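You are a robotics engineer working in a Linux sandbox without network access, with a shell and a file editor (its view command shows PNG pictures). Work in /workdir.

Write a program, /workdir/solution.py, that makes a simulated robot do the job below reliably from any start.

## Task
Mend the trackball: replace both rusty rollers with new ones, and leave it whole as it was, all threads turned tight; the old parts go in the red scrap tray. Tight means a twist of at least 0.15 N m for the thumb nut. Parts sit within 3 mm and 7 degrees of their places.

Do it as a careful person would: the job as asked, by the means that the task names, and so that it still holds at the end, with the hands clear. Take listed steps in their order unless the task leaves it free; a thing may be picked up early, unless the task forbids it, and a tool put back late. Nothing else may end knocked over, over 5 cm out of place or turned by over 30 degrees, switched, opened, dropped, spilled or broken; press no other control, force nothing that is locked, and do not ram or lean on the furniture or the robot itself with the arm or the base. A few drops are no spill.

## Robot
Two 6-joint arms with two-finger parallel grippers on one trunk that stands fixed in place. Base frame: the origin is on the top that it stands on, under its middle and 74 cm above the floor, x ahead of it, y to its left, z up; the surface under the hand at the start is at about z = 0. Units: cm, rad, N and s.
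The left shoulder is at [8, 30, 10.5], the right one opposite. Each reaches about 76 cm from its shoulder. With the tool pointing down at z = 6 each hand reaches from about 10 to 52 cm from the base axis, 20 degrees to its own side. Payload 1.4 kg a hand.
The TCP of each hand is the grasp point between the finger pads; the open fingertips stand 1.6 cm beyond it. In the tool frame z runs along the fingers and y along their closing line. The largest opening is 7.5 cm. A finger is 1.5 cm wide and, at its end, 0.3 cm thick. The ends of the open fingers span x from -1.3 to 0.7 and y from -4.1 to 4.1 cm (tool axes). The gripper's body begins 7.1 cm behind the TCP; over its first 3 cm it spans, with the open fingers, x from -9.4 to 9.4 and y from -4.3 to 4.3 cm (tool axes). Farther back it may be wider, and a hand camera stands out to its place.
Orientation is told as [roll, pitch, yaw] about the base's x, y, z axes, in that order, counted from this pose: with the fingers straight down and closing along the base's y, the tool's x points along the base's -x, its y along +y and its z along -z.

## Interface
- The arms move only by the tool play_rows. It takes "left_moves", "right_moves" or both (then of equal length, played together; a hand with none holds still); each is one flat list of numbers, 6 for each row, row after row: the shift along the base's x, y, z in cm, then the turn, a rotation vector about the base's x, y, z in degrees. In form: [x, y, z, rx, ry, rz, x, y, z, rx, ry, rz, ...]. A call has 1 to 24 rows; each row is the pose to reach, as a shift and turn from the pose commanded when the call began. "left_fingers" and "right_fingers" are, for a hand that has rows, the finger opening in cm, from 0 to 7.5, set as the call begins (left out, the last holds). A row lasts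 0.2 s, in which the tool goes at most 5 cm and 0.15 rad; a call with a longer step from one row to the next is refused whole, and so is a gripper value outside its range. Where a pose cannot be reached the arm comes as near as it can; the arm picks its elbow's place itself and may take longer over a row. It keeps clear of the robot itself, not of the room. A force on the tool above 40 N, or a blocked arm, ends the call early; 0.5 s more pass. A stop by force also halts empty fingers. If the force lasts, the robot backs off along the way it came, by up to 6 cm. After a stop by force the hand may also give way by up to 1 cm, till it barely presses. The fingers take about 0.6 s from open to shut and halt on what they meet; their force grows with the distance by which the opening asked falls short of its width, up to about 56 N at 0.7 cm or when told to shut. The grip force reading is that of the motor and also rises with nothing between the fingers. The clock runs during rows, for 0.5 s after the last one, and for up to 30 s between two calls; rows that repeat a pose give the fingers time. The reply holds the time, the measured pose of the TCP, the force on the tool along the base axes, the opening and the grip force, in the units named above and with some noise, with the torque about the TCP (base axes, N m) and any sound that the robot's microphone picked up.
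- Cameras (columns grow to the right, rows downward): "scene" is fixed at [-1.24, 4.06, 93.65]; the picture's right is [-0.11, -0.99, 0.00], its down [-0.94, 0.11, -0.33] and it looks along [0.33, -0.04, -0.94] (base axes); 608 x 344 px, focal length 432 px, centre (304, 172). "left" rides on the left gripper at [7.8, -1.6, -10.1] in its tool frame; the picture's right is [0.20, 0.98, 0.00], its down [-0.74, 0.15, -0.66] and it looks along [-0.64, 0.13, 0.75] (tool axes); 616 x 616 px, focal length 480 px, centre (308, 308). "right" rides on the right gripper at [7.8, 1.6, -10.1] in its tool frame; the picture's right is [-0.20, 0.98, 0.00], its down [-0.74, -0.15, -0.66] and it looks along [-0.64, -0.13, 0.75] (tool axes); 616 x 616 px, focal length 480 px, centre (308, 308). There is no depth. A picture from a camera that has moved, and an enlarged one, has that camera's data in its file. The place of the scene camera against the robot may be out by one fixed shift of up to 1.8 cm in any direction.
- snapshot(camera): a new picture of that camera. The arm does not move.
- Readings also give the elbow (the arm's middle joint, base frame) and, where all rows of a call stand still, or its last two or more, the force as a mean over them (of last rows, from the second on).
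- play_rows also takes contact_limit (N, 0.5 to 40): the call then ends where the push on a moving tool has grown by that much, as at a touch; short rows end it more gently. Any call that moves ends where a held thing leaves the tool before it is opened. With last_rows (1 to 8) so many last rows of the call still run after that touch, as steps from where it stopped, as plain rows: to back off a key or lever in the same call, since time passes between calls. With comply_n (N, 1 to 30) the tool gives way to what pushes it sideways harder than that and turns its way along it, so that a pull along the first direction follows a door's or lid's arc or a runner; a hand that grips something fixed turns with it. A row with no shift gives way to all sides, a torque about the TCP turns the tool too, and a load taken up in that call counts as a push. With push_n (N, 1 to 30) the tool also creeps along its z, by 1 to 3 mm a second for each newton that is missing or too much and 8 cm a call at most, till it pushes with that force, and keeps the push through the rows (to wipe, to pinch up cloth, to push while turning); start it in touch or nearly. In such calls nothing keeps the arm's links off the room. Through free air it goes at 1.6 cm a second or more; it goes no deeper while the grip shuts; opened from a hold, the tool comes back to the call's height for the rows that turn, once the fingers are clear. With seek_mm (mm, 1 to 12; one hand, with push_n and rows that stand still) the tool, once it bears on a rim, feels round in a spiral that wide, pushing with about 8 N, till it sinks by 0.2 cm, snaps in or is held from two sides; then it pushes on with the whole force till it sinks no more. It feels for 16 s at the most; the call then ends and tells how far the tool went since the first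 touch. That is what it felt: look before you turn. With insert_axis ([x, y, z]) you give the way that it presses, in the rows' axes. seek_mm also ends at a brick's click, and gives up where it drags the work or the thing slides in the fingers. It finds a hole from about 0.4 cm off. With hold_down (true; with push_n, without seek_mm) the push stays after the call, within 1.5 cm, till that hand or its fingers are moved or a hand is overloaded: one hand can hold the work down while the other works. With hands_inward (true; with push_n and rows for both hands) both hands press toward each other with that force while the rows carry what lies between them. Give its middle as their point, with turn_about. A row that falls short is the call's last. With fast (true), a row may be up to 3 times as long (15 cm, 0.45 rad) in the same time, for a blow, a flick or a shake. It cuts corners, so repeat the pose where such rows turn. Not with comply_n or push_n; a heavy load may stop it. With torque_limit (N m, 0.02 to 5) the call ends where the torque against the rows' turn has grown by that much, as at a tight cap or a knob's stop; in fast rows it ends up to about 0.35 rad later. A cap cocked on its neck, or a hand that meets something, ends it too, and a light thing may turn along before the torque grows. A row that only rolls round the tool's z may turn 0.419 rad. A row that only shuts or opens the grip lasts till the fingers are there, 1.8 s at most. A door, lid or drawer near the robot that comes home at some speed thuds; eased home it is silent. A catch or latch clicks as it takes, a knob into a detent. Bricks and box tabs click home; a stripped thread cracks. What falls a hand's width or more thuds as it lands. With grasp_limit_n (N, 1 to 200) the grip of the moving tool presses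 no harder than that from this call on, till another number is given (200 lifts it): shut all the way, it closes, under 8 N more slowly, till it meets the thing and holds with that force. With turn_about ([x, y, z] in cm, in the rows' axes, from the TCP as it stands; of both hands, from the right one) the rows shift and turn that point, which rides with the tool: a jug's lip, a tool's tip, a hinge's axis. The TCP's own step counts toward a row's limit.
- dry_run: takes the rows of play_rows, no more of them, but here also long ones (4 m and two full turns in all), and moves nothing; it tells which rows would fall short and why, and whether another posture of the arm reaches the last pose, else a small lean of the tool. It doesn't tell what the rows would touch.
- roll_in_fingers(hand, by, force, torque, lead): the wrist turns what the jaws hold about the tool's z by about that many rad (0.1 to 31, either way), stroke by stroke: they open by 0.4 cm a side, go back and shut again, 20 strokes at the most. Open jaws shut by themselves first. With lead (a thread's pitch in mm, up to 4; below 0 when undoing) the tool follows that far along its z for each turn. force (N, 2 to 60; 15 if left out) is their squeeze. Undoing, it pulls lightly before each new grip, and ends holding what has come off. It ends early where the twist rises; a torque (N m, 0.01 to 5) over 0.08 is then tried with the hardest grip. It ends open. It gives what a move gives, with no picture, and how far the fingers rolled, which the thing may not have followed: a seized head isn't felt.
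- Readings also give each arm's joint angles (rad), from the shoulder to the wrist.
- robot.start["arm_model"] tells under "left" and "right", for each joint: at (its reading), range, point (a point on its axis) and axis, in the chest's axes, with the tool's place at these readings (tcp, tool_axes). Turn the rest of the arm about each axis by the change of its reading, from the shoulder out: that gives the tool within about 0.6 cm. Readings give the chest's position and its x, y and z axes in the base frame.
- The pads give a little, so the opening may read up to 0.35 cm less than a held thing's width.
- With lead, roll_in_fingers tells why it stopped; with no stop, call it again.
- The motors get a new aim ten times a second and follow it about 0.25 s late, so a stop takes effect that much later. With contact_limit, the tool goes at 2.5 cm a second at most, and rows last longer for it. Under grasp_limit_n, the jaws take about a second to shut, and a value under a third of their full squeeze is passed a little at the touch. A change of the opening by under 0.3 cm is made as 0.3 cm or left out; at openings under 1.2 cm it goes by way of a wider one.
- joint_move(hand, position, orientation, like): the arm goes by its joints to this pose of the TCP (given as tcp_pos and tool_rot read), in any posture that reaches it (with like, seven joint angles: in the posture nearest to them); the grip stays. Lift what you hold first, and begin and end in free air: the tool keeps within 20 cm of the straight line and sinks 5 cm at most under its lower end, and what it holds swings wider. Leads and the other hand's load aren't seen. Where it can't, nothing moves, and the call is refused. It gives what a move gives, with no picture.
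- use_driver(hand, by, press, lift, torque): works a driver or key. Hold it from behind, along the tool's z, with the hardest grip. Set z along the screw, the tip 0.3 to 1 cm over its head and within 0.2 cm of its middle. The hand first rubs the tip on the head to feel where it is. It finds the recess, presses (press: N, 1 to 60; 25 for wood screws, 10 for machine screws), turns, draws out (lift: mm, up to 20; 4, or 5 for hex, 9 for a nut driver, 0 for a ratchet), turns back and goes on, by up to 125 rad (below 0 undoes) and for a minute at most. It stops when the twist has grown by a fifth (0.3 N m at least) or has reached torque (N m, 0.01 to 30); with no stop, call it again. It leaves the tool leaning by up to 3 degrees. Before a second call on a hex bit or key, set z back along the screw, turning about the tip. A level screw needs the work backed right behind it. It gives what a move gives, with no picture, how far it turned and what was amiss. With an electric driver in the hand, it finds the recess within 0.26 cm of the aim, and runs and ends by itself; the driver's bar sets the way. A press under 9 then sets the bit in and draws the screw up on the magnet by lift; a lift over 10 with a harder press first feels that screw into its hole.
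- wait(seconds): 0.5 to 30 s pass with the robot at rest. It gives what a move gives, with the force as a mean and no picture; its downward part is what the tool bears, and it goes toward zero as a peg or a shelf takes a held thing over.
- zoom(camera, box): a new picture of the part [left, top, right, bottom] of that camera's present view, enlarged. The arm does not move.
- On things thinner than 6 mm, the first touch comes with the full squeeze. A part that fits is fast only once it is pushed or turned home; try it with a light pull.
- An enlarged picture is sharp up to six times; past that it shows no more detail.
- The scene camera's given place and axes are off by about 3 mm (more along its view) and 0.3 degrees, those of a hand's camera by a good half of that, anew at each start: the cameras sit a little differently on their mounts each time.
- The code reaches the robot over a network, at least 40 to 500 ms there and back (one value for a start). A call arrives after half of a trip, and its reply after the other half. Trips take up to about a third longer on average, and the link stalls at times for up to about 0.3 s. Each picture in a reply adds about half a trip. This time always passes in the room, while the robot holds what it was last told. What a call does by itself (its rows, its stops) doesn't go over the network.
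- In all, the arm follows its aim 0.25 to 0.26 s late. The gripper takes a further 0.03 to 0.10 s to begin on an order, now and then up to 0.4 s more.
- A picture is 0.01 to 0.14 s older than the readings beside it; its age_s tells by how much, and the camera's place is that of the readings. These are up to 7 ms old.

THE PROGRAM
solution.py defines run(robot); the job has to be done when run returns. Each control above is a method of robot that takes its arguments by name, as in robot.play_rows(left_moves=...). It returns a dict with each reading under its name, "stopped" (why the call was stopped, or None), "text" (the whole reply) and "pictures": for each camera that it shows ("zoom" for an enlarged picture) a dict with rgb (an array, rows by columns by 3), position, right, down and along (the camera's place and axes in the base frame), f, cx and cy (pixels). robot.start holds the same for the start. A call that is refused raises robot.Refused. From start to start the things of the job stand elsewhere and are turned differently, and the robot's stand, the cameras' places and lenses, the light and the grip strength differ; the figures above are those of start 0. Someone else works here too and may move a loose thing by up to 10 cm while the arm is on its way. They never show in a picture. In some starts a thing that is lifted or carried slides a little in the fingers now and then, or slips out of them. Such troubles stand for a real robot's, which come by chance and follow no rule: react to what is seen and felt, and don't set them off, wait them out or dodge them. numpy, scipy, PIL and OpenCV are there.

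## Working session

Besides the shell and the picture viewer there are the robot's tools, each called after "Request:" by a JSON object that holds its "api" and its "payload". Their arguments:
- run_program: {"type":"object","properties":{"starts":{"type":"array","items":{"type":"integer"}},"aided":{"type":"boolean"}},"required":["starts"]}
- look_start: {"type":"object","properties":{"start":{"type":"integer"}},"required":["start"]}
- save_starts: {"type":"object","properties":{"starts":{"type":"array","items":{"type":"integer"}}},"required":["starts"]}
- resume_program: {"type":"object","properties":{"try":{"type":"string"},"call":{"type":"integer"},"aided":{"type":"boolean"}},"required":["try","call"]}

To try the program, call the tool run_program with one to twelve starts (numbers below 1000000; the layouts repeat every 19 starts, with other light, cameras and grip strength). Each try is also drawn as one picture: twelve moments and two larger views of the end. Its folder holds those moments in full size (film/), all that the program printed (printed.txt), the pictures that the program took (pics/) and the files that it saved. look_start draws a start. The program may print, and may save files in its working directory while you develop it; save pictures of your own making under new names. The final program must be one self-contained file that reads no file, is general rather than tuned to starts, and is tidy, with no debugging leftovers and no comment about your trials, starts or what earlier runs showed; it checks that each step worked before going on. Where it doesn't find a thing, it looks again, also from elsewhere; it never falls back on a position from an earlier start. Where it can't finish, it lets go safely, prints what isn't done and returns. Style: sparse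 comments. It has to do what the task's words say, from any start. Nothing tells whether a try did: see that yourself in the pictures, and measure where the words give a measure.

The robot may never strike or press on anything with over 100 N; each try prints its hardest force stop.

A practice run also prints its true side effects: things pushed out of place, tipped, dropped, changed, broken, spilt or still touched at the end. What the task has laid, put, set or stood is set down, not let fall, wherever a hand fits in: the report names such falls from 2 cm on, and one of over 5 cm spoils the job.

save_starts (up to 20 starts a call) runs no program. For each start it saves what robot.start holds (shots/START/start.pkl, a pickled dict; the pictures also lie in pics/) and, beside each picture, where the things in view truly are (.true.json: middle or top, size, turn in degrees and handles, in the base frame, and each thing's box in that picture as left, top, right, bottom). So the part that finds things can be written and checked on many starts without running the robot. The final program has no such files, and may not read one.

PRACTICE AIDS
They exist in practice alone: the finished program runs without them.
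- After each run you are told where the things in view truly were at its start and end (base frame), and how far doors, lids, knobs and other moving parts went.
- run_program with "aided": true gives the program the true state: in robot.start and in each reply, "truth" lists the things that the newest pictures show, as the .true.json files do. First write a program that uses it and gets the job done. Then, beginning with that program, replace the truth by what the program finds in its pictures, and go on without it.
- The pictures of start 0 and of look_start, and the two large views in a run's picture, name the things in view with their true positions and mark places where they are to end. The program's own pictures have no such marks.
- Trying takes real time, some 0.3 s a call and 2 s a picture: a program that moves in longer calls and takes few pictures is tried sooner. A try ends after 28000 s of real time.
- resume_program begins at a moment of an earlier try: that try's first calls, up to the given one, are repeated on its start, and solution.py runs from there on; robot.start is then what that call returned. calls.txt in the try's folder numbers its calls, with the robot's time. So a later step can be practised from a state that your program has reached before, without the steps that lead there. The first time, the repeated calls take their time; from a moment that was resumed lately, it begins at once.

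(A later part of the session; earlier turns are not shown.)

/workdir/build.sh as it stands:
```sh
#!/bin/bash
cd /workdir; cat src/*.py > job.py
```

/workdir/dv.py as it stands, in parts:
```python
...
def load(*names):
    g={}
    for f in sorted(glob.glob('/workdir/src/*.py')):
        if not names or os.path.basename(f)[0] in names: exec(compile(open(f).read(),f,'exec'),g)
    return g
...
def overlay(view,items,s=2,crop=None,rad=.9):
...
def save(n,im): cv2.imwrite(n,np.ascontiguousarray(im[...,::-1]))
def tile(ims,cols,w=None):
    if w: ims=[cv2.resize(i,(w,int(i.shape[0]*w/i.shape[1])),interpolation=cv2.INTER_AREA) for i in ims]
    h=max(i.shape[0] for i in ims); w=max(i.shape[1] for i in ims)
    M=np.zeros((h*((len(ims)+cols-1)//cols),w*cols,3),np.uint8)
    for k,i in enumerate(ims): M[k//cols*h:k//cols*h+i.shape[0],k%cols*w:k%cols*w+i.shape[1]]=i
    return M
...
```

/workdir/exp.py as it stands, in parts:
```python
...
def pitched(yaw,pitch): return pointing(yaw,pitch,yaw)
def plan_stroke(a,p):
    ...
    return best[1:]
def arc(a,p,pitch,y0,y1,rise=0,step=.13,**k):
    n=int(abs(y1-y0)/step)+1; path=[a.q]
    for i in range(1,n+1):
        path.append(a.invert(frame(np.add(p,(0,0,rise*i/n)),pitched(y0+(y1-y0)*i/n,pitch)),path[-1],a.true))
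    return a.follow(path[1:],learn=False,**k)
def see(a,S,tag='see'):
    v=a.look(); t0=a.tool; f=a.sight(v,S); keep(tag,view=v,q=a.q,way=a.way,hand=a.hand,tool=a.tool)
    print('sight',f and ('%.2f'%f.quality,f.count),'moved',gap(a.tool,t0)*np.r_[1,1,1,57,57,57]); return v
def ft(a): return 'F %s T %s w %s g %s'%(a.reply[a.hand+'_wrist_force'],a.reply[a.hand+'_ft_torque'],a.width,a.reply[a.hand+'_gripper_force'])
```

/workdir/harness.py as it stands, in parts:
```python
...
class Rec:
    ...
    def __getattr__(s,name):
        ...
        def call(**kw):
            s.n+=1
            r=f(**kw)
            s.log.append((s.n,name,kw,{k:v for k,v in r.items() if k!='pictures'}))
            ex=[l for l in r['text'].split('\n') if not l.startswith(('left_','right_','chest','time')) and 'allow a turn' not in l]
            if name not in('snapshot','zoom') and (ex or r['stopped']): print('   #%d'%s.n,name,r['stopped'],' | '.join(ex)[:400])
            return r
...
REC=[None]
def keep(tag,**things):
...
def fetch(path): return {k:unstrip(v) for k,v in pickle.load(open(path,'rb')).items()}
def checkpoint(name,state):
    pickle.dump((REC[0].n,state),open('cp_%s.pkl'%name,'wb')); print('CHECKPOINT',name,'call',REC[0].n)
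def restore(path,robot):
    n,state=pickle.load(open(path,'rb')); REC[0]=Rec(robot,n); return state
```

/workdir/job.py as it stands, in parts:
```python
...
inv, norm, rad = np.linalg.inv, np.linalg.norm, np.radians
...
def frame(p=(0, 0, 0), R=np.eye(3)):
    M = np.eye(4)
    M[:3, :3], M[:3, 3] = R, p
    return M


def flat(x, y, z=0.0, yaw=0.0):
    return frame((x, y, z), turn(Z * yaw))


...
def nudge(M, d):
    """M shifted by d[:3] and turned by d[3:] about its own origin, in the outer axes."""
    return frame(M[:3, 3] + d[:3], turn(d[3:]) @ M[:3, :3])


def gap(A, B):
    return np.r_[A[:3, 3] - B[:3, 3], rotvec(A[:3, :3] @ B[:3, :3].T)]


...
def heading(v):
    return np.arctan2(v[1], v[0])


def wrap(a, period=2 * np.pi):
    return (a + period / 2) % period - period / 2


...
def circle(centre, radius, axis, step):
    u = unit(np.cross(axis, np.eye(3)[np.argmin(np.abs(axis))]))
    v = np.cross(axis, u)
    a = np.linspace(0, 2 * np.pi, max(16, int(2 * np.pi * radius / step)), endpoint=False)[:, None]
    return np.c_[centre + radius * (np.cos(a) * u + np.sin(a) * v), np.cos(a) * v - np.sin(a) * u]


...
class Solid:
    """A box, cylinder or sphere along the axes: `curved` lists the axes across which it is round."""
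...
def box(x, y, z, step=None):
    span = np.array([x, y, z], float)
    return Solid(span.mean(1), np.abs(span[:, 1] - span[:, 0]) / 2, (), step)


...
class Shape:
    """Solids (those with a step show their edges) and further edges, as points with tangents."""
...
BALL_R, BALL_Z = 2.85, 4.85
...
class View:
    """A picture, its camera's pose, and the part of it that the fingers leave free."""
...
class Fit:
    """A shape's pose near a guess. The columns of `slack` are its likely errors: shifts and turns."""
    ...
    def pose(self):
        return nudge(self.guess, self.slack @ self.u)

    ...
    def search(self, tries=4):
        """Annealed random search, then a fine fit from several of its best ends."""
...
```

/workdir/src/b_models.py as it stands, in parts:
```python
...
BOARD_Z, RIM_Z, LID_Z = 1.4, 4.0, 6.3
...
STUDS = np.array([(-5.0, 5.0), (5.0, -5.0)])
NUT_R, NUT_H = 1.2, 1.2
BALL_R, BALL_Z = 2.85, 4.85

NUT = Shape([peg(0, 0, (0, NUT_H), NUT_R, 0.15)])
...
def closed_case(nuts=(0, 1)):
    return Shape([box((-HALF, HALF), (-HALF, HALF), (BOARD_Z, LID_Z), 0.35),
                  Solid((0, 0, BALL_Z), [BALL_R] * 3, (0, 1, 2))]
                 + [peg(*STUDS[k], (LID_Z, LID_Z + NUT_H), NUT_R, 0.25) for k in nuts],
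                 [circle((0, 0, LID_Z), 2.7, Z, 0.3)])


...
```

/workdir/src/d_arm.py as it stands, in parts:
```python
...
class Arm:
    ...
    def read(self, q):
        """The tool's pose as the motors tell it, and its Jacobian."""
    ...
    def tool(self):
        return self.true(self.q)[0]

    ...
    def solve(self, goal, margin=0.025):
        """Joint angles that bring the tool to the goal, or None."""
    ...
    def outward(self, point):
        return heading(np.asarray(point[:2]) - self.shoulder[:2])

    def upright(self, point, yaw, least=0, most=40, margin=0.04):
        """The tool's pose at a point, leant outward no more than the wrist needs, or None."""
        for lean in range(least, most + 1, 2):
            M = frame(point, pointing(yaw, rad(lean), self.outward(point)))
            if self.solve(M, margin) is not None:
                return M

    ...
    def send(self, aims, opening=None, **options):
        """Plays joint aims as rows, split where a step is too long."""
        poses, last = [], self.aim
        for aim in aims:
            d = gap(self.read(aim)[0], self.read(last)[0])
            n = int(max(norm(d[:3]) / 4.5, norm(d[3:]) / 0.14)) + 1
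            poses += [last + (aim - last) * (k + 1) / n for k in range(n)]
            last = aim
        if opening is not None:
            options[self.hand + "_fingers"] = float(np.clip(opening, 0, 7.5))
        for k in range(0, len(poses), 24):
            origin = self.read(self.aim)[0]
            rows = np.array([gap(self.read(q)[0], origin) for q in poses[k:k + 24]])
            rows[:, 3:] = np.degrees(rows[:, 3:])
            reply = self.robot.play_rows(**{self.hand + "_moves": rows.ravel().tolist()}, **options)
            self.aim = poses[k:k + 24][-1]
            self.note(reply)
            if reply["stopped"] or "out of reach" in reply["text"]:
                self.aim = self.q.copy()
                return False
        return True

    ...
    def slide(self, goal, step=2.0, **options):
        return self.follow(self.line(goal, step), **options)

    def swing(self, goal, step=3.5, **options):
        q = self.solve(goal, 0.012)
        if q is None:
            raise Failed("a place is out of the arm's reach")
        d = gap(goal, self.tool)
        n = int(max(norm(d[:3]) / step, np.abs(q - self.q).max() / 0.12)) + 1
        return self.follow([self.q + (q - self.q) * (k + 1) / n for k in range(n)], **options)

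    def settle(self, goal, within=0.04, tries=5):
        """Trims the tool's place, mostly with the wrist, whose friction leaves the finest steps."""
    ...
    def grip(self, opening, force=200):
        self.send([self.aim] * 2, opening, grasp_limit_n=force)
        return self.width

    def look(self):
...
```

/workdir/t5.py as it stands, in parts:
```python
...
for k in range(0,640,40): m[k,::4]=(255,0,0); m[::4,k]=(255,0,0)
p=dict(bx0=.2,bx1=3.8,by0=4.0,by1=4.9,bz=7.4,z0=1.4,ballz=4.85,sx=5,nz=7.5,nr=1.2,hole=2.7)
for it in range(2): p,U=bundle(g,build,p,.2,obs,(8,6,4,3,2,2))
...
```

View /workdir/v/a.png

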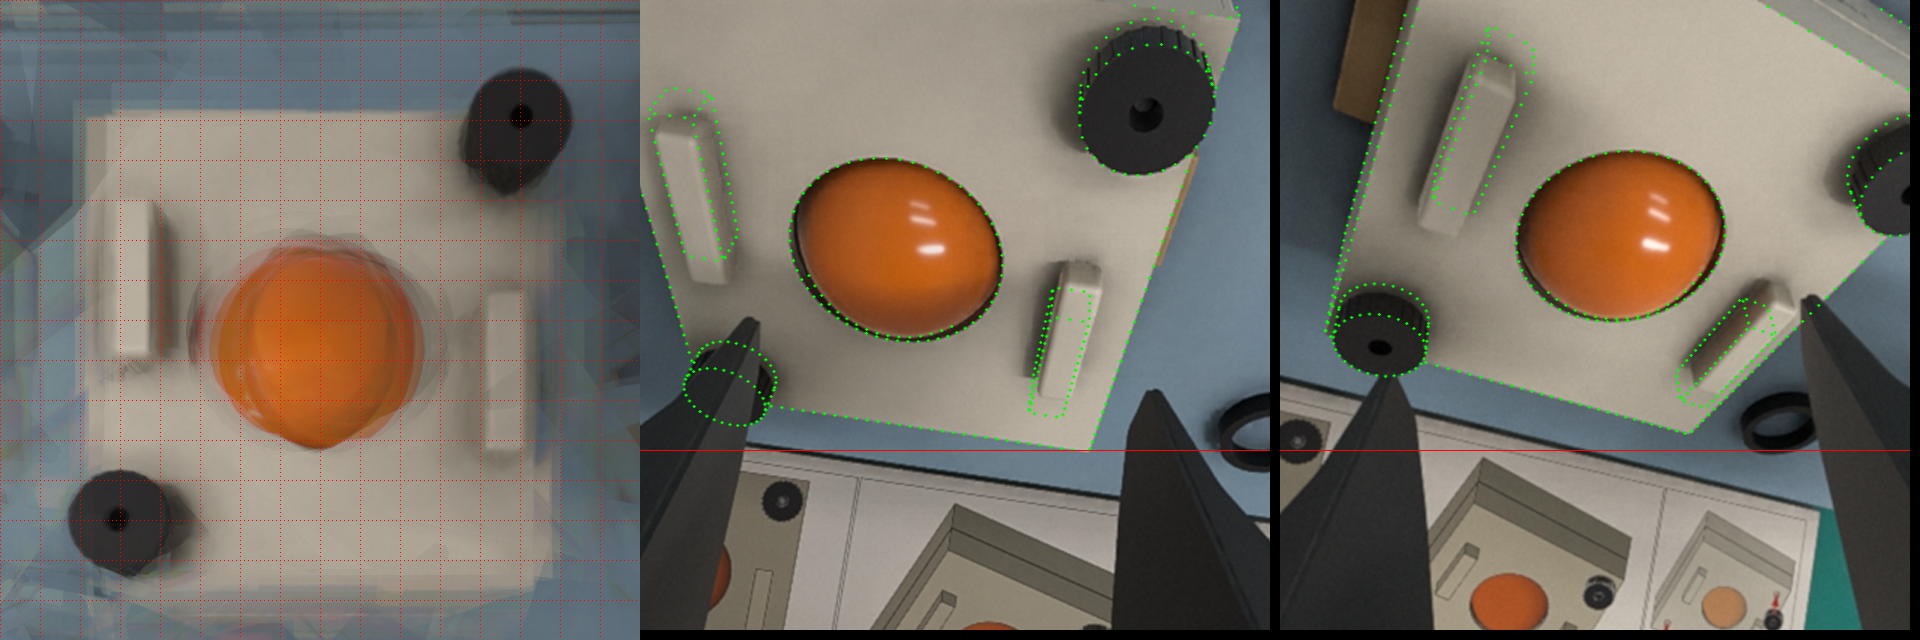

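```bash
cd /workdir; sed -i 's/bx0=.2,bx1=3.8,by0=4.0,by1=4.9/bx0=-.9,bx1=3.1,by0=4.15,by1=5.05/; s/ballz=4.85/ballz=4.92/; s/nr=1.2,hole=2.7/nr=1.24,hole=2.75/' t5.py; python3 t5.py
python3 - <<'EOF'
import re
s=open('/workdir/src/b_models.py').read()
s=s.replace('NUT_R, NUT_H = 1.2, 1.2','NUT_R, NUT_H = 1.235, 1.18').replace('2.85, 4.85','2.85, 4.92').replace('2.7, Z','2.75, Z')
open('/workdir/src/b_models.py','w').write(s)
s=open('/workdir/src/d_arm.py').read()
s=s.replace('''        poses, last = [], self.aim
''','''        poses, last, stride = [], self.aim, 3 if options.get("fast") else 1
''').replace('int(max(norm(d[:3]) / 4.5, norm(d[3:]) / 0.14)) + 1','int(max(norm(d[:3]) / 4.8, norm(d[3:]) / 0.147) / stride) + 1')
open('/workdir/src/d_arm.py','w').write(s)
s=open('/workdir/harness.py').read()
s=s.replace("r=f(**kw)\n","t=time.time(); r=f(**kw); r['wall']=time.time()-t\n")
open('/workdir/harness.py','w').write(s)
s=open('/workdir/exp.py').read()
s=s.replace("step=.13,**k):","step=.13,hold=0,**k):").replace("path[1:],learn","[a.q]*hold+path[1:],learn")
open('/workdir/exp.py','w').write(s)
EOF
./build.sh
cat > solution.py <<'EOF'
import sys; sys.path.insert(0,'/workdir')
from exp import *
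def run(robot):
    arms=restore('/workdir/runs/005_start11/cp_nut0.pkl',robot); R=REC[0]
    for a in arms.values(): a.robot=R
    t=time.time()
    for h,k,step in (('left',0,.3),('right',1,.42)):
        a=arms[h]; p=np.r_[STUDS[k],8.05]; S=closed_case((1,) if k==0 else ())
        if k==1:
            o=a.outward((0,0)); u=np.array([np.cos(o),np.sin(o),0]); S2=closed_case((1,))
            a.swing(a.upright(-14*u+Z*16,o,10))
            for back,z,yaw in ((5,16,0),(3,14,.8),(3,14,-.8)):
                a.swing(a.upright(-back*u+Z*z,o+yaw,6)); see(a,S2)
            G=a.upright(p+2*Z,o); a.swing(G,opening=3.6); a.settle(G); see(a,S2); a.slide(a.upright(p,o),.7)
        pitch,y0,y1=plan_stroke(a,p); print(pitch,y0,y1); z=0
        for i in range(16):
            y=heading(a.tool[:3,1])-np.pi/2; y=y0+wrap(y-y0-1.8)+1.8
            arc(a,p+Z*z,pitch,y,y0,step=.42,hold=1,fast=True,opening=3.6,grasp_limit_n=200)
            G=frame(p+Z*z,pitched(y0,pitch)); e=gap(G,a.tool)
            if i%3==0 or z>.4:
                v=see(a,S); f=Fit([v],NUT,flat(*STUDS[k],LID_Z+z),np.array([.03,.03,.2,.01,.01,.001])).search(); z=f.pose[2,3]-LID_Z
                print('  nut',gap(f.pose,flat(*STUDS[k],LID_Z)),f.quality)
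            ye=y1 if z<.45 else y0+1.5
            arc(a,p+Z*z,pitch,y0,ye,.05,step=step,hold=2,fast=True,opening=1.6 if i==0 else 2.05); z+=(ye-y0)/62.8
            print(i,'back',e[:3],'turned',gap(frame(p+Z*z,pitched(ye,pitch)),a.tool),ft(a),a.reply['time'],int(time.time()-t))
            if z>.4:
                T0=a.tool; a.slide(nudge(T0,np.r_[0,0,.4,0,0,0]),learn=False); up=gap(a.tool,T0); print('  pull at',z,up,ft(a))
                if up[2]>.3:
                    a.slide(nudge(T0,np.r_[0,0,.7,0,0,0]),learn=False); up=gap(a.tool,T0); print('  pull2',up,ft(a))
                    if up[2]>.55: break
                a.slide(T0,learn=False)
        a.slide(nudge(a.tool,np.r_[0,0,2,0,0,0])); see(a,S,'lifted')
        p=np.array([-11,(1-2*k)*14,11.]); a.swing(a.upright(p,a.outward(p)))
        p[2]=1.4+1.75; a.slide(a.upright(p,a.outward(p))); print('put',gap(frame(p),a.tool)[:3],ft(a)); a.grip(4); keep('put',view=a.look())
        p[2]=14; a.slide(a.upright(p,a.outward(p)))
        p=np.array([-6,(1-2*k)*28,15.]); a.swing(a.upright(p,a.outward(p)),opening=7.5)
    checkpoint('nutsoff',arms)
    pickle.dump(R.log,open('log.pkl','wb'))
EOF
```

```text
quality 0.671 bx0=-0.758(0.009), bx1=3.128(0.010), by0=4.240(0.004), by1=5.150(0.004), bz=7.293(0.008), z0=1.509(0.035), ballz=4.915(0.010), sx=4.993(0.003), nz=7.449(0.009), nr=1.240(0.003), hole=2.751(0.003)
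quality 0.672 bx0=-0.750(0.008), bx1=3.143(0.010), by0=4.247(0.004), by1=5.156(0.004), bz=7.289(0.007), z0=1.518(0.035), ballz=4.914(0.010), sx=4.993(0.003), nz=7.447(0.009), nr=1.240(0.003), hole=2.751(0.003)
```

Request:
{"api": "resume_program", "payload": {"try": "005_start11", "call": 15}}

```text
start 11: the program ran to its end; ended at 231 s after 141 calls; force stops 0; side effects: none; picture: runs/007_start11/film.png
truly, at the start (base frame, cm): new roller middle [30.8, 9.2, 2.4], turned 80.0 degrees; new roller middle [20.1, -15.6, 1.8], turned 132.0 degrees; ball middle [36.3, -2.4, 4.9], turned -90.0 degrees; trackball cover middle [36.3, -2.4, 5.7], turned -90.0 degrees; thumb nut middle [31.3, 2.6, 6.9], turned -90.0 degrees; thumb nut middle [41.3, -7.4, 6.9], turned -90.0 degrees; red scrap tray top [44.8, -25.4, 1.8], turned 90.0 degrees; scrap tray middle [44.8, -25.4, 2.7], turned -90.0 degrees; monitor plug middle [35.1, 45.3, 0.6], turned -90.0 degrees; monitor plug middle [35.1, 49.5, 0.6], turned -90.0 degrees; patch lead middle [25.5, 47.5, 0.3]; phono plug middle [34.8, 52.3, 0.6], turned -90.0 degrees; trackball base middle [36.3, -2.4, 4.2], turned -90.0 degrees; phono plug middle [34.8, 56.5, 0.6], turned -90.0 degrees; trackball project board middle [36.3, -2.4, 1.6], turned -90.0 degrees; patch lead middle [25.5, 54.4, 0.3]
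truly, at the end (base frame, cm): new roller middle [30.8, 9.2, 2.5], turned 80.0 degrees; new roller middle [20.1, -15.6, 1.8], turned 132.0 degrees; ball middle [36.3, -2.4, 4.9], turned -90.0 degrees; trackball cover middle [36.3, -2.4, 5.7], turned -90.0 degrees; thumb nut middle [25.2, 11.4, 2.0], turned -25.0 degrees; red scrap tray top [44.8, -25.4, 1.8], turned 90.0 degrees; scrap tray middle [44.8, -25.4, 2.7], turned -90.0 degrees; monitor plug middle [35.1, 45.3, 0.6], turned -90.0 degrees; patch lead middle [25.5, 47.5, 0.3]; monitor plug middle [35.1, 49.5, 0.6], turned -90.0 degrees; trackball base middle [36.3, -2.4, 4.2], turned -90.0 degrees; trackball project board middle [36.3, -2.4, 1.6], turned -90.0 degrees; patch lead middle [25.5, 54.4, 0.3]; phono plug middle [34.8, 56.5, 0.6], turned -90.0 degrees; trackball leaflet middle [62.4, 0.1, 13.3], turned -90.0 degrees
('0.76', 72) moved [-0.   -0.    0.   -0.02 -0.01  0.02]
  nut [-0.02 -0.    0.54 -0.   -0.   -0.  ] 0.5227894205507951
10 back [ 0.06 -0.06 -0.01] turned [ 0.2  -0.07 -0.04 -0.01 -0.01  0.01] F [-10.4, -6.4, -0.8] T [-0.06, -0.17, -0.07] w 2.27 g 28.1 192.3 291
  pull at 0.5647692000521966 [-0.07 -0.02  0.04 -0.01  0.    0.  ] F [-8.7, -7.3, -0.6] T [0.12, -0.02, -0.01] w 2.25 g 28.5
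sight ('0.77', 70) moved [ 0.01 -0.01  0.03  0.01 -0.05 -0.  ]
  nut [-0.01 -0.    0.56  0.   -0.   -0.  ] 0.5383954000962626
11 back [ 0.06 -0.07 -0.01] turned [ 0.16 -0.05 -0.03 -0.01 -0.01  0.  ] F [-5.3, -3.4, 1.1] T [-0.03, 0.07, -0.05] w 2.3 g 26.9 197.6 303
  pull at 0.5836303499213468 [-0.02 -0.05  0.19 -0.    0.    0.  ] F [-7.0, -4.3, -2.3] T [0.05, -0.01, 0.0] w 2.3 g 27.7
sight ('0.76', 72) moved [ 0.   -0.    0.   -0.02 -0.02  0.  ]
  nut [-0.01  0.    0.61 -0.   -0.   -0.  ] 0.4895666292226061
12 back [ 0.08 -0.    0.02] turned [ 0.17 -0.04  0.06 -0.   -0.01  0.  ] F [-2.3, -1.4, -0.6] T [-0.03, 0.02, -0.02] w 2.32 g 32.9 203.0 312
  pull at 0.630075133248121 [-0.05  0.01  0.09 -0.    0.   -0.  ] F [-5.0, -1.9, 0.0] T [0.07, -0.03, 0.02] w 2.32 g 33.0
sight ('0.76', 71) moved [ 0.02  0.    0.03  0.02 -0.07  0.01]
  nut [-0.   0.   0.6 -0.  -0.  -0. ] 0.5318024768909193
13 back [-0.22 -0.15  0.02] turned [ 0.15 -0.04 -0.02  0.   -0.    0.01] F [-9.0, -6.5, -0.8] T [-0.06, -0.08, 0.0] w 2.33 g 32.4 208.3 322
  pull at 0.6191659845329939 [-0.08  0.04  0.15 -0.    0.    0.  ] F [-5.8, -4.4, -0.2] T [0.02, -0.02, 0.02] w 2.33 g 32.9
sight ('0.77', 71) moved [-0.02  0.03  0.01  0.02 -0.01  0.05]
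  nut [-0.02 -0.01  0.59  0.   -0.    0.  ] 0.512949284442192
14 back [-0.04 -0.11  0.03] turned [ 0.18 -0.07  0.    0.   -0.01  0.  ] F [-10.6, -6.5, -0.4] T [-0.02, -0.08, -0.05] w 2.32 g 32.5 213.7 331
  pull at 0.6149746219576796 [ 0.01  0.02  0.1  -0.    0.01  0.  ] F [-10.6, -7.1, -0.3] T [0.06, -0.07, 0.03] w 2.32 g 32.6
sight ('0.77', 72) moved [-0.01 -0.    0.02 -0.01 -0.02  0.02]
  nut [ 0.01  0.    0.58  0.    0.   -0.  ] 0.5388061429808414
15 back [-0.08 -0.12 -0.01] turned [ 0.22 -0.04 -0.06  0.   -0.    0.01] F [-6.8, -4.2, 0.1] T [-0.07, 0.04, -0.05] w 2.31 g 27.6 219.2 341
  pull at 0.600359342207922 [-0.04  0.    0.13 -0.    0.    0.  ] F [-6.6, -4.7, 0.7] T [0.06, -0.02, 0.03] w 2.31 g 27.4
sight ('0.83', 80) moved [ 0.09 -0.12  0.   -0.07 -0.11 -0.15]
put [ 0.12 -0.14 -0.01] F [2.1, 1.2, 4.6] T [-0.01, -0.05, -0.05] w 2.31 g 27.1
CHECKPOINT nutsoff call 156
```

```bash
cd /workdir; grep -v "^sight" runs/007_start11/printed.txt | head -50 | cut -c1-150; python3 - <<'EOF'
import pickle, numpy as np
L=pickle.load(open('runs/007_start11/log.pkl','rb'))
t=17.3; A=[];b=[]
for n,name,kw,r in L:
    if name=='snapshot': A.append([0,0,1]); b.append(r['wall'])
    else: A.append([r['time']-t,1,0]); b.append(r['wall']); t=r['time']
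print(np.linalg.lstsq(A,b)[0],sum(b))
EOF
python3 - <<'EOF'
from harness import *
from dv import *
fs=sorted(glob.glob('runs/007_start11/k*_lifted.pkl')+glob.glob('runs/007_start11/k*_put.pkl'))
save('v/a.png',tile([overlay(fetch(f)['view'],[],1)[:480] for f in fs],4,450))
EOF
```

```text
0.0 -2.640932941260484 0.9990670587395161
  nut [-0.    0.   -0.02  0.   -0.    0.  ] 0.5537166159155236
0 back [-0.06  0.01 -0.04] turned [ 0.03  0.1   0.07  0.01 -0.01  0.01] F [2.5, -2.7, -0.1] T [0.0, -0.27, -0.08] w 2.22 g 55.2 23.6 13
1 back [0.02 0.09 0.02] turned [-0.06 -0.1   0.08 -0.   -0.    0.01] F [3.8, -4.2, 0.8] T [-0.05, -0.31, -0.1] w 2.33 g 32.1 29.8 25
2 back [ 0.11  0.02 -0.05] turned [-0.11 -0.15  0.02 -0.01  0.    0.  ] F [4.0, -4.6, 3.5] T [0.25, -0.04, -0.07] w 2.2 g 19.3 36.0 37
  nut [-0.    0.    0.16  0.   -0.    0.  ] 0.5657541416561953
3 back [ 0.12  0.11 -0.03] turned [-0.13 -0.19  0.08 -0.   -0.    0.  ] F [4.8, -3.1, 1.1] T [0.12, -0.05, -0.03] w 2.3 g 27.6 42.6 50
4 back [0.06 0.04 0.03] turned [-0.06 -0.12  0.14 -0.01 -0.    0.  ] F [4.1, -3.2, 0.4] T [-0.11, -0.22, -0.1] w 2.31 g 26.9 48.9 61
5 back [-0.07  0.14 -0.03] turned [-0.07 -0.08  0.08 -0.   -0.    0.  ] F [4.7, -5.0, 2.7] T [0.1, -0.04, -0.06] w 2.22 g 16.6 55.2 73
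  nut [-0.    0.    0.33  0.   -0.   -0.  ] 0.585252165478493
6 back [-0.03  0.1   0.01] turned [-0.07 -0.08  0.11 -0.01 -0.    0.  ] F [4.0, -4.1, 2.7] T [0.18, -0.15, -0.05] w 2.32 g 32.7 61.7 83
7 back [0.04 0.25 0.  ] turned [-0.11 -0.18  0.05 -0.01  0.01 -0.  ] F [4.7, -4.3, 2.3] T [0.12, -0.06, -0.08] w 2.2 g 17.9 67.9 95
  pull at 0.4483358836108844 [-0.02  0.04  0.04  0.   -0.   -0.  ] F [2.2, -2.4, -0.8] T [0.07, 0.11, 0.02] w 2.2 g 18.2
  nut [-0.01  0.01  0.45  0.   -0.   -0.  ] 0.5661394106278315
8 back [0.16 0.09 0.13] turned [-0.08 -0.17  0.17 -0.01 -0.    0.01] F [4.0, -3.1, 0.1] T [-0.07, -0.26, -0.05] w 2.31 g 27.4 76.2 113
  pull at 0.5053234798984297 [-0.03  0.05  0.01  0.    0.   -0.  ] F [0.4, -0.5, -0.5] T [-0.16, 0.0, -0.01] w 2.31 g 27.7
  nut [-0.01  0.01  0.52  0.   -0.   -0.  ] 0.5604960778842903
9 back [0.08 0.09 0.05] turned [-0.   -0.09  0.17 -0.   -0.    0.01] F [-6.3, 6.5, -0.2] T [0.01, -0.18, -0.07] w 2.3 g 27.7 82.9 126
  pull at 0.545354223548108 [-0.06 -0.06  0.09  0.   -0.   -0.  ] F [0.5, -0.1, -0.8] T [0.0, -0.06, -0.02] w 2.3 g 27.8
  nut [ 0.01 -0.    0.54  0.    0.    0.  ] 0.5767367673420623
10 back [0.09 0.03 0.02] turned [ 0.   -0.07  0.07 -0.    0.   -0.  ] F [-0.9, 0.9, 1.2] T [0.11, 0.07, -0.06] w 2.25 g 21.3 88.7 137
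  pull at 0.5623493161550698 [-0.15  0.01  0.29  0.    0.   -0.  ] F [-2.1, 2.1, -2.9] T [-0.03, -0.01, -0.04] w 2.25 g 21.5
  nut [-0.    0.    0.56  0.   -0.   -0.  ] 0.5690906118171052
11 back [0.1  0.1  0.13] turned [ 0.07 -0.11  0.12  0.   -0.    0.01] F [-4.4, 4.8, -0.6] T [0.02, 0.06, -0.05] w 2.21 g 16.9 94.7 147
  pull at 0.5886227668283771 [-0.01  0.    0.2  -0.   -0.    0.  ] F [-2.7, 1.7, -0.4] T [-0.06, 0.01, 0.03] w 2.21 g 16.5
  nut [ 0.01 -0.01  0.57  0.   -0.    0.  ] 0.5865218653881686
12 back [0.04 0.02 0.05] turned [ 0.08 -0.13  0.09  0.   -0.    0.  ] F [-4.1, 3.6, -0.4] T [0.01, 0.09, -0.06] w 2.22 g 21.8 100.4 156
  pull at 0.5973982020465088 [-0.07  0.09  0.35  0.    0.   -0.  ] F [-2.4, 1.5, -2.3] T [-0.04, -0.03, 0.0] w 2.22 g 21.4
  pull2 [-0.13  0.07  0.62  0.    0.   -0.  ] F [-3.5, 4.0, -1.7] T [-0.04, -0.03, 0.01] w 2.22 g 21.2
put [ 0.02 -0.02  0.13] F [1.2, -3.2, 4.5] T [0.03, -0.02, 0.05] w 2.22 g 21.8
0.05235987755982989 -1.25386632195689 2.38613367804311
  nut [-0.01 -0.   -0.04  0.   -0.   -0.  ] 0.5984617599914017
0 back [-0.03 -0.05 -0.08] turned [-0.03 -0.05 -0.13 -0.01 -0.    0.01] F [8.1, 4.5, 3.4] T [0.02, 0.39, -0.05] w 2.17 g 54.9 133.9 195
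1 back [-0.17 -0.06 -0.02] turned [ 0.01 -0.09 -0.05 -0.01 -0.    0.01] F [7.2, 5.2, 3.1] T [-0.06, 0.23, -0.08] w 2.31 g 31.9 139.4 204
2 back [0.08 0.   0.06] turned [ 0.01 -0.07  0.07 -0.01 -0.    0.01] F [0.4, 0.3, -0.3] T [0.03, 0.12, -0.07] w 2.29 g 26.0 145.2 214
  nut [-0.02 -0.    0.18 -0.   -0.    0.  ] 0.5485168079538708
3 back [ 0.07 -0.01 -0.06] turned [-0.01 -0.08 -0.09  0.    0.    0.01] F [4.4, 2.6, 2.2] T [0.09, 0.06, -0.08] w 2.24 g 20.3 151.1 223
4 back [-0.06  0.05 -0.03] turned [ 0.01 -0.07 -0.1  -0.01 -0.    0.01] F [7.9, 5.1, 3.0] T [0.09, 0.2, -0.06] w 2.33 g 32.5 156.5 231
5 back [-0.23 -0.14 -0.02] turned [-0.07 -0.02 -0.09  0.01 -0.    0.01] F [5.4, 1.6, 2.3] T [0.18, -0.14, -0.06] w 2.22 g 24.3 161.9 238
  nut [-0.01 -0.    0.36  0.   -0.   -0.  ] 0.549868337739628
6 back [-0.11 -0.08  0.  ] turned [-0.06 -0.01  0.04  0.   -0.    0.01] F [7.3, 4.1, 2.8] T [0.11, -0.01, -0.1] w 2.31 g 26.6 167.7 247
  pull at 0.4194135235313411 [ 0.   -0.1  -0.01 -0.01  0.01  0.  ] F [-9.2, -6.3, -4.3] T [0.11, -0.25, -0.02] w 2.31 g 27.2
  nut [-0.01 -0.    0.42  0.   -0.    0.  ] 0.5432854579129862
7 back [-0.14 -0.12  0.01] turned [-0.   -0.04 -0.02 -0.01 -0.    0.01] F [7.2, 4.4, 3.9] T [-0.07, 0.24, -0.07] w 2.3 g 26.6 175.2 260
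  pull at 0.4789652921536739 [ 0.   -0.07 -0.05 -0.    0.    0.  ] F [-7.0, -4.1, -2.3] T [0.0, -0.01, 0.03] w 2.3 g 27.3
  nut [-0.01 -0.    0.48  0.   -0.   -0.  ] 0.526539658900031
8 back [ 0.01 -0.13 -0.09] turned [ 0.27 -0.07 -0.06 -0.   -0.01  0.01] F [-8.0, -4.7, 0.1] T [-0.09, -0.07, -0.07] w 2.22 g 20.9 181.7 270
  pull at 0.5005913865361226 [-0.03 -0.01  0.04 -0.   -0.   -0.  ] F [-7.0, -3.8, 0.6] T [0.05, -0.02, 0.02] w 2.22 g 21.4
  nut [-0.01  0.    0.5  -0.   -0.   -0.  ] 0.5558948073615255
9 back [ 0.06 -0.    0.05] turned [ 0.14 -0.07  0.09 -0.   -0.    0.01] F [-8.5, -4.8, 0.1] T [-0.04, -0.08, -0.05] w 2.25 g 20.9 186.9 281
[ 1.71846077 -0.30138626  0.61725267] 350.63334035873413
```

View /workdir/v/a.png

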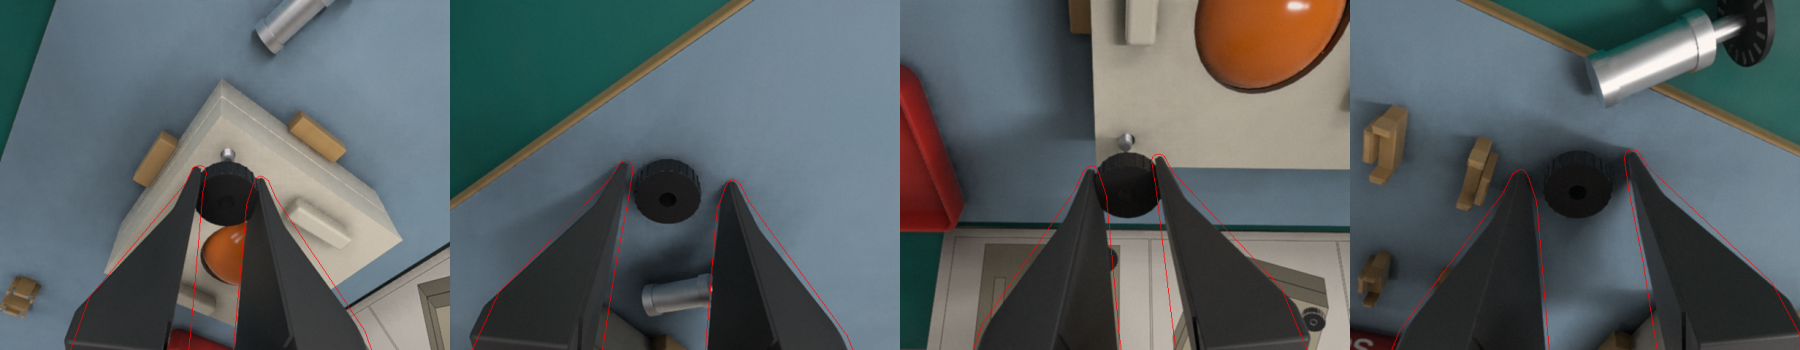

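```bash
cd /workdir; cat >> exp.py <<'EOF'
BARS=[box((-.8*s,3.15*s),(4.25*s,5.15*s),(6.3,7.3),.25) for s in (1,-1)]
COVER=Shape([box((-6.4,6.4),(-6.4,6.4),(4,6.3),.35)]+BARS,[circle((0,0,6.3),2.75,Z,.3)])
def up(M,z): return nudge(M,np.r_[0,0,z,0,0,0])
def resume(path,robot):
    arms=restore('/workdir/runs/'+path,robot)
    for a in arms.values(): a.robot=REC[0]
    return arms,REC[0]
EOF
cat > solution.py <<'EOF'
import sys; sys.path.insert(0,'/workdir')
from exp import *
def run(robot):
    arms,R=resume('007_start11/cp_nutsoff.pkl',robot)
    a=arms['left']; S=closed_case(())+Shape(BARS)
    G=frame((.2,4.7,7.98),pitched(0,rad(12))); print([a.solve(up(G,z)) is not None for z in (0,2,4,5,6)])
    a.swing(up(G,5),opening=2.4); a.slide(up(G,1.8)); see(a,S); a.settle(up(G,1.8)); a.slide(G,.7); print(a.settle(G)); see(a,S)
    a.grip(0); print(ft(a)); T0=a.tool; held=inv(T0)
    for z in (.5,1.2,5):
        a.slide(up(T0,z),1.); print(gap(up(T0,z),a.tool),ft(a))
        v=a.look(); f=Fit([v],COVER,a.tool@held,np.r_[[.2]*3,[.03]*3]).search(); print('cover',f.quality,gap(f.pose,a.tool@held)*np.r_[1,1,1,57,57,57]); keep('cover',view=v,pose=f.pose)
    held=inv(a.tool)@f.pose
    P=flat(0,22,5)@inv(held); a.slide(P); 
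    P=flat(0,22,-2.6)@inv(held); a.slide(up(P,1.5)); a.slide(P,.7); print(gap(P,a.tool),ft(a)); a.grip(2.4); keep('put',view=a.look())
    a.slide(up(P,9)); 
    S=Shape([box((-6.4,6.4),(-6.4,6.4),(1.4,4.0),.35),Solid((0,0,BALL_Z),[BALL_R]*3,(0,1,2),.3)])
    o=a.outward((0,0)); u=np.array([np.cos(o),np.sin(o),0])
    for back,z,yaw in ((4,15,0),(2,13,.8),(2,13,-.8),(0,11,1.5),(0,11,-1.5)):
        a.swing(a.upright(-back*u+Z*z,o+yaw,2),opening=7.5); see(a,S,'open')
    a.swing(a.upright((4,12,11),0)); see(a,S,'ring')
    a.swing(a.upright((4,12,11),1)); see(a,S,'ring')
    a.swing(a.upright((-6,24,15),0)); 
    keep('scene',view=View(R.zoom(camera='scene',box=[270,110,400,250])['pictures']['zoom']))
    checkpoint('open',arms)
EOF
```

```text
(no output)
```

Request:
{"api": "resume_program", "payload": {"try": "007_start11", "call": 156}}

```text
start 11: the program ran to its end; ended at 284 s after 41 calls; force stops 0; side effects: none; picture: runs/008_start11/film.png
truly, at the start (base frame, cm): new roller middle [30.8, 9.2, 2.4], turned 80.0 degrees; new roller middle [20.1, -15.6, 1.8], turned 132.0 degrees; ball middle [36.3, -2.4, 4.9], turned -90.0 degrees; trackball cover middle [36.3, -2.4, 5.7], turned -90.0 degrees; thumb nut middle [31.3, 2.6, 6.9], turned -90.0 degrees; thumb nut middle [41.3, -7.4, 6.9], turned -90.0 degrees; red scrap tray top [44.8, -25.4, 1.8], turned 90.0 degrees; scrap tray middle [44.8, -25.4, 2.7], turned -90.0 degrees; monitor plug middle [35.1, 45.3, 0.6], turned -90.0 degrees; monitor plug middle [35.1, 49.5, 0.6], turned -90.0 degrees; patch lead middle [25.5, 47.5, 0.3]; phono plug middle [34.8, 52.3, 0.6], turned -90.0 degrees; trackball base middle [36.3, -2.4, 4.2], turned -90.0 degrees; phono plug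 middle [34.8, 56.5, 0.6], turned -90.0 degrees; trackball project board middle [36.3, -2.4, 1.6], turned -90.0 degrees; patch lead middle [25.5, 54.4, 0.3]
truly, at the end (base frame, cm): new roller middle [30.8, 9.2, 2.5], turned 80.0 degrees; new roller middle [20.1, -15.6, 1.8], turned 132.0 degrees; ball middle [36.3, -2.4, 4.9], turned -90.0 degrees; trackball cover middle [36.3, 19.8, 3.1], turned -90.0 degrees; thumb nut middle [25.2, 11.4, 2.0], turned -25.0 degrees; rusty roller middle [39.7, -3.1, 3.6], turned -90.0 degrees; rusty roller middle [35.6, 0.9, 3.6], turned -180.0 degrees; red scrap tray top [44.8, -25.4, 1.8], turned 90.0 degrees; scrap tray middle [44.8, -25.4, 2.7], turned -90.0 degrees; trackball base middle [36.3, -2.4, 4.2], turned -90.0 degrees; monitor plug middle [35.1, 45.3, 0.6], turned -90.0 degrees; trackball project board middle [36.3, -2.4, 1.6], turned -90.0 degrees; patch lead middle [25.5, 47.5, 0.3]; monitor plug middle [35.1, 49.5, 0.6], turned -90.0 degrees; phono plug middle [34.8, 52.3, 0.6], turned -90.0 degrees; patch lead middle [25.5, 54.4, 0.3]
[True, True, True, True, True]
sight ('0.70', 188) moved [-0.07 -0.05 -0.06  0.08  0.12 -0.18]
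[-0.02 -0.   -0.1  -0.    0.    0.  ]
sight ('0.53', 167) moved [-0.03  0.13 -0.01  0.15  0.07  0.01]
F [0.5, 0.0, -0.7] T [-0.04, -0.02, 0.02] w 0.93 g 56.7
[ 0.01 -0.05  0.34  0.    0.   -0.  ] F [2.6, -3.4, -1.4] T [0.01, -0.02, 0.04] w 0.93 g 57.2
cover 0.6779447320953766 [-0.02  0.02 -0.01 -0.11 -1.13 -0.28]
[-0.03 -0.1   0.43 -0.   -0.   -0.  ] F [-7.7, 6.1, -5.0] T [0.01, -0.04, 0.04] w 0.93 g 57.1
cover 0.7761687983075238 [-0.19  0.04 -0.05  0.07  0.35  0.13]
[ 0.3  -0.15  0.28 -0.01 -0.01  0.  ] F [-4.8, 5.9, -4.6] T [-0.02, -0.07, -0.07] w 0.93 g 56.8
cover 0.7108750695884827 [-0.19  0.04 -0.05  0.06  0.35  0.11]
[ 0.03 -0.13  0.17 -0.01 -0.01 -0.01] F [0.5, 0.5, 1.6] T [0.04, 0.11, -0.03] w 0.93 g 57.2
sight ('0.77', 248) moved [-0.02  0.    0.08 -0.03 -0.11 -0.19]
sight ('0.80', 164) moved [-0.03 -0.    0.01  0.04  0.01 -0.15]
sight ('0.77', 178) moved [ 0.03  0.04 -0.09  0.1   0.06  0.06]
sight ('0.77', 172) moved [-0.03  0.04  0.01  0.07 -0.02 -0.15]
sight ('0.77', 191) moved [-0.01  0.02 -0.05  0.04  0.06  0.  ]
sight ('0.72', 66) moved [ 0.07  0.03  0.04  0.   -0.16  0.02]
sight None moved [0. 0. 0. 0. 0. 0.]
CHECKPOINT open call 197
```

```bash
cd /workdir; python3 - <<'EOF'
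from harness import *
from dv import *
D='runs/008_start11/'
fs=sorted(glob.glob(D+'k*_cover.pkl'))[-1:]+sorted(glob.glob(D+'k*_open.pkl'))
save('v/a.png',tile([fetch(f)['view'].rgb[:440] for f in fs],3))
EOF
```

```text
(no output)
```

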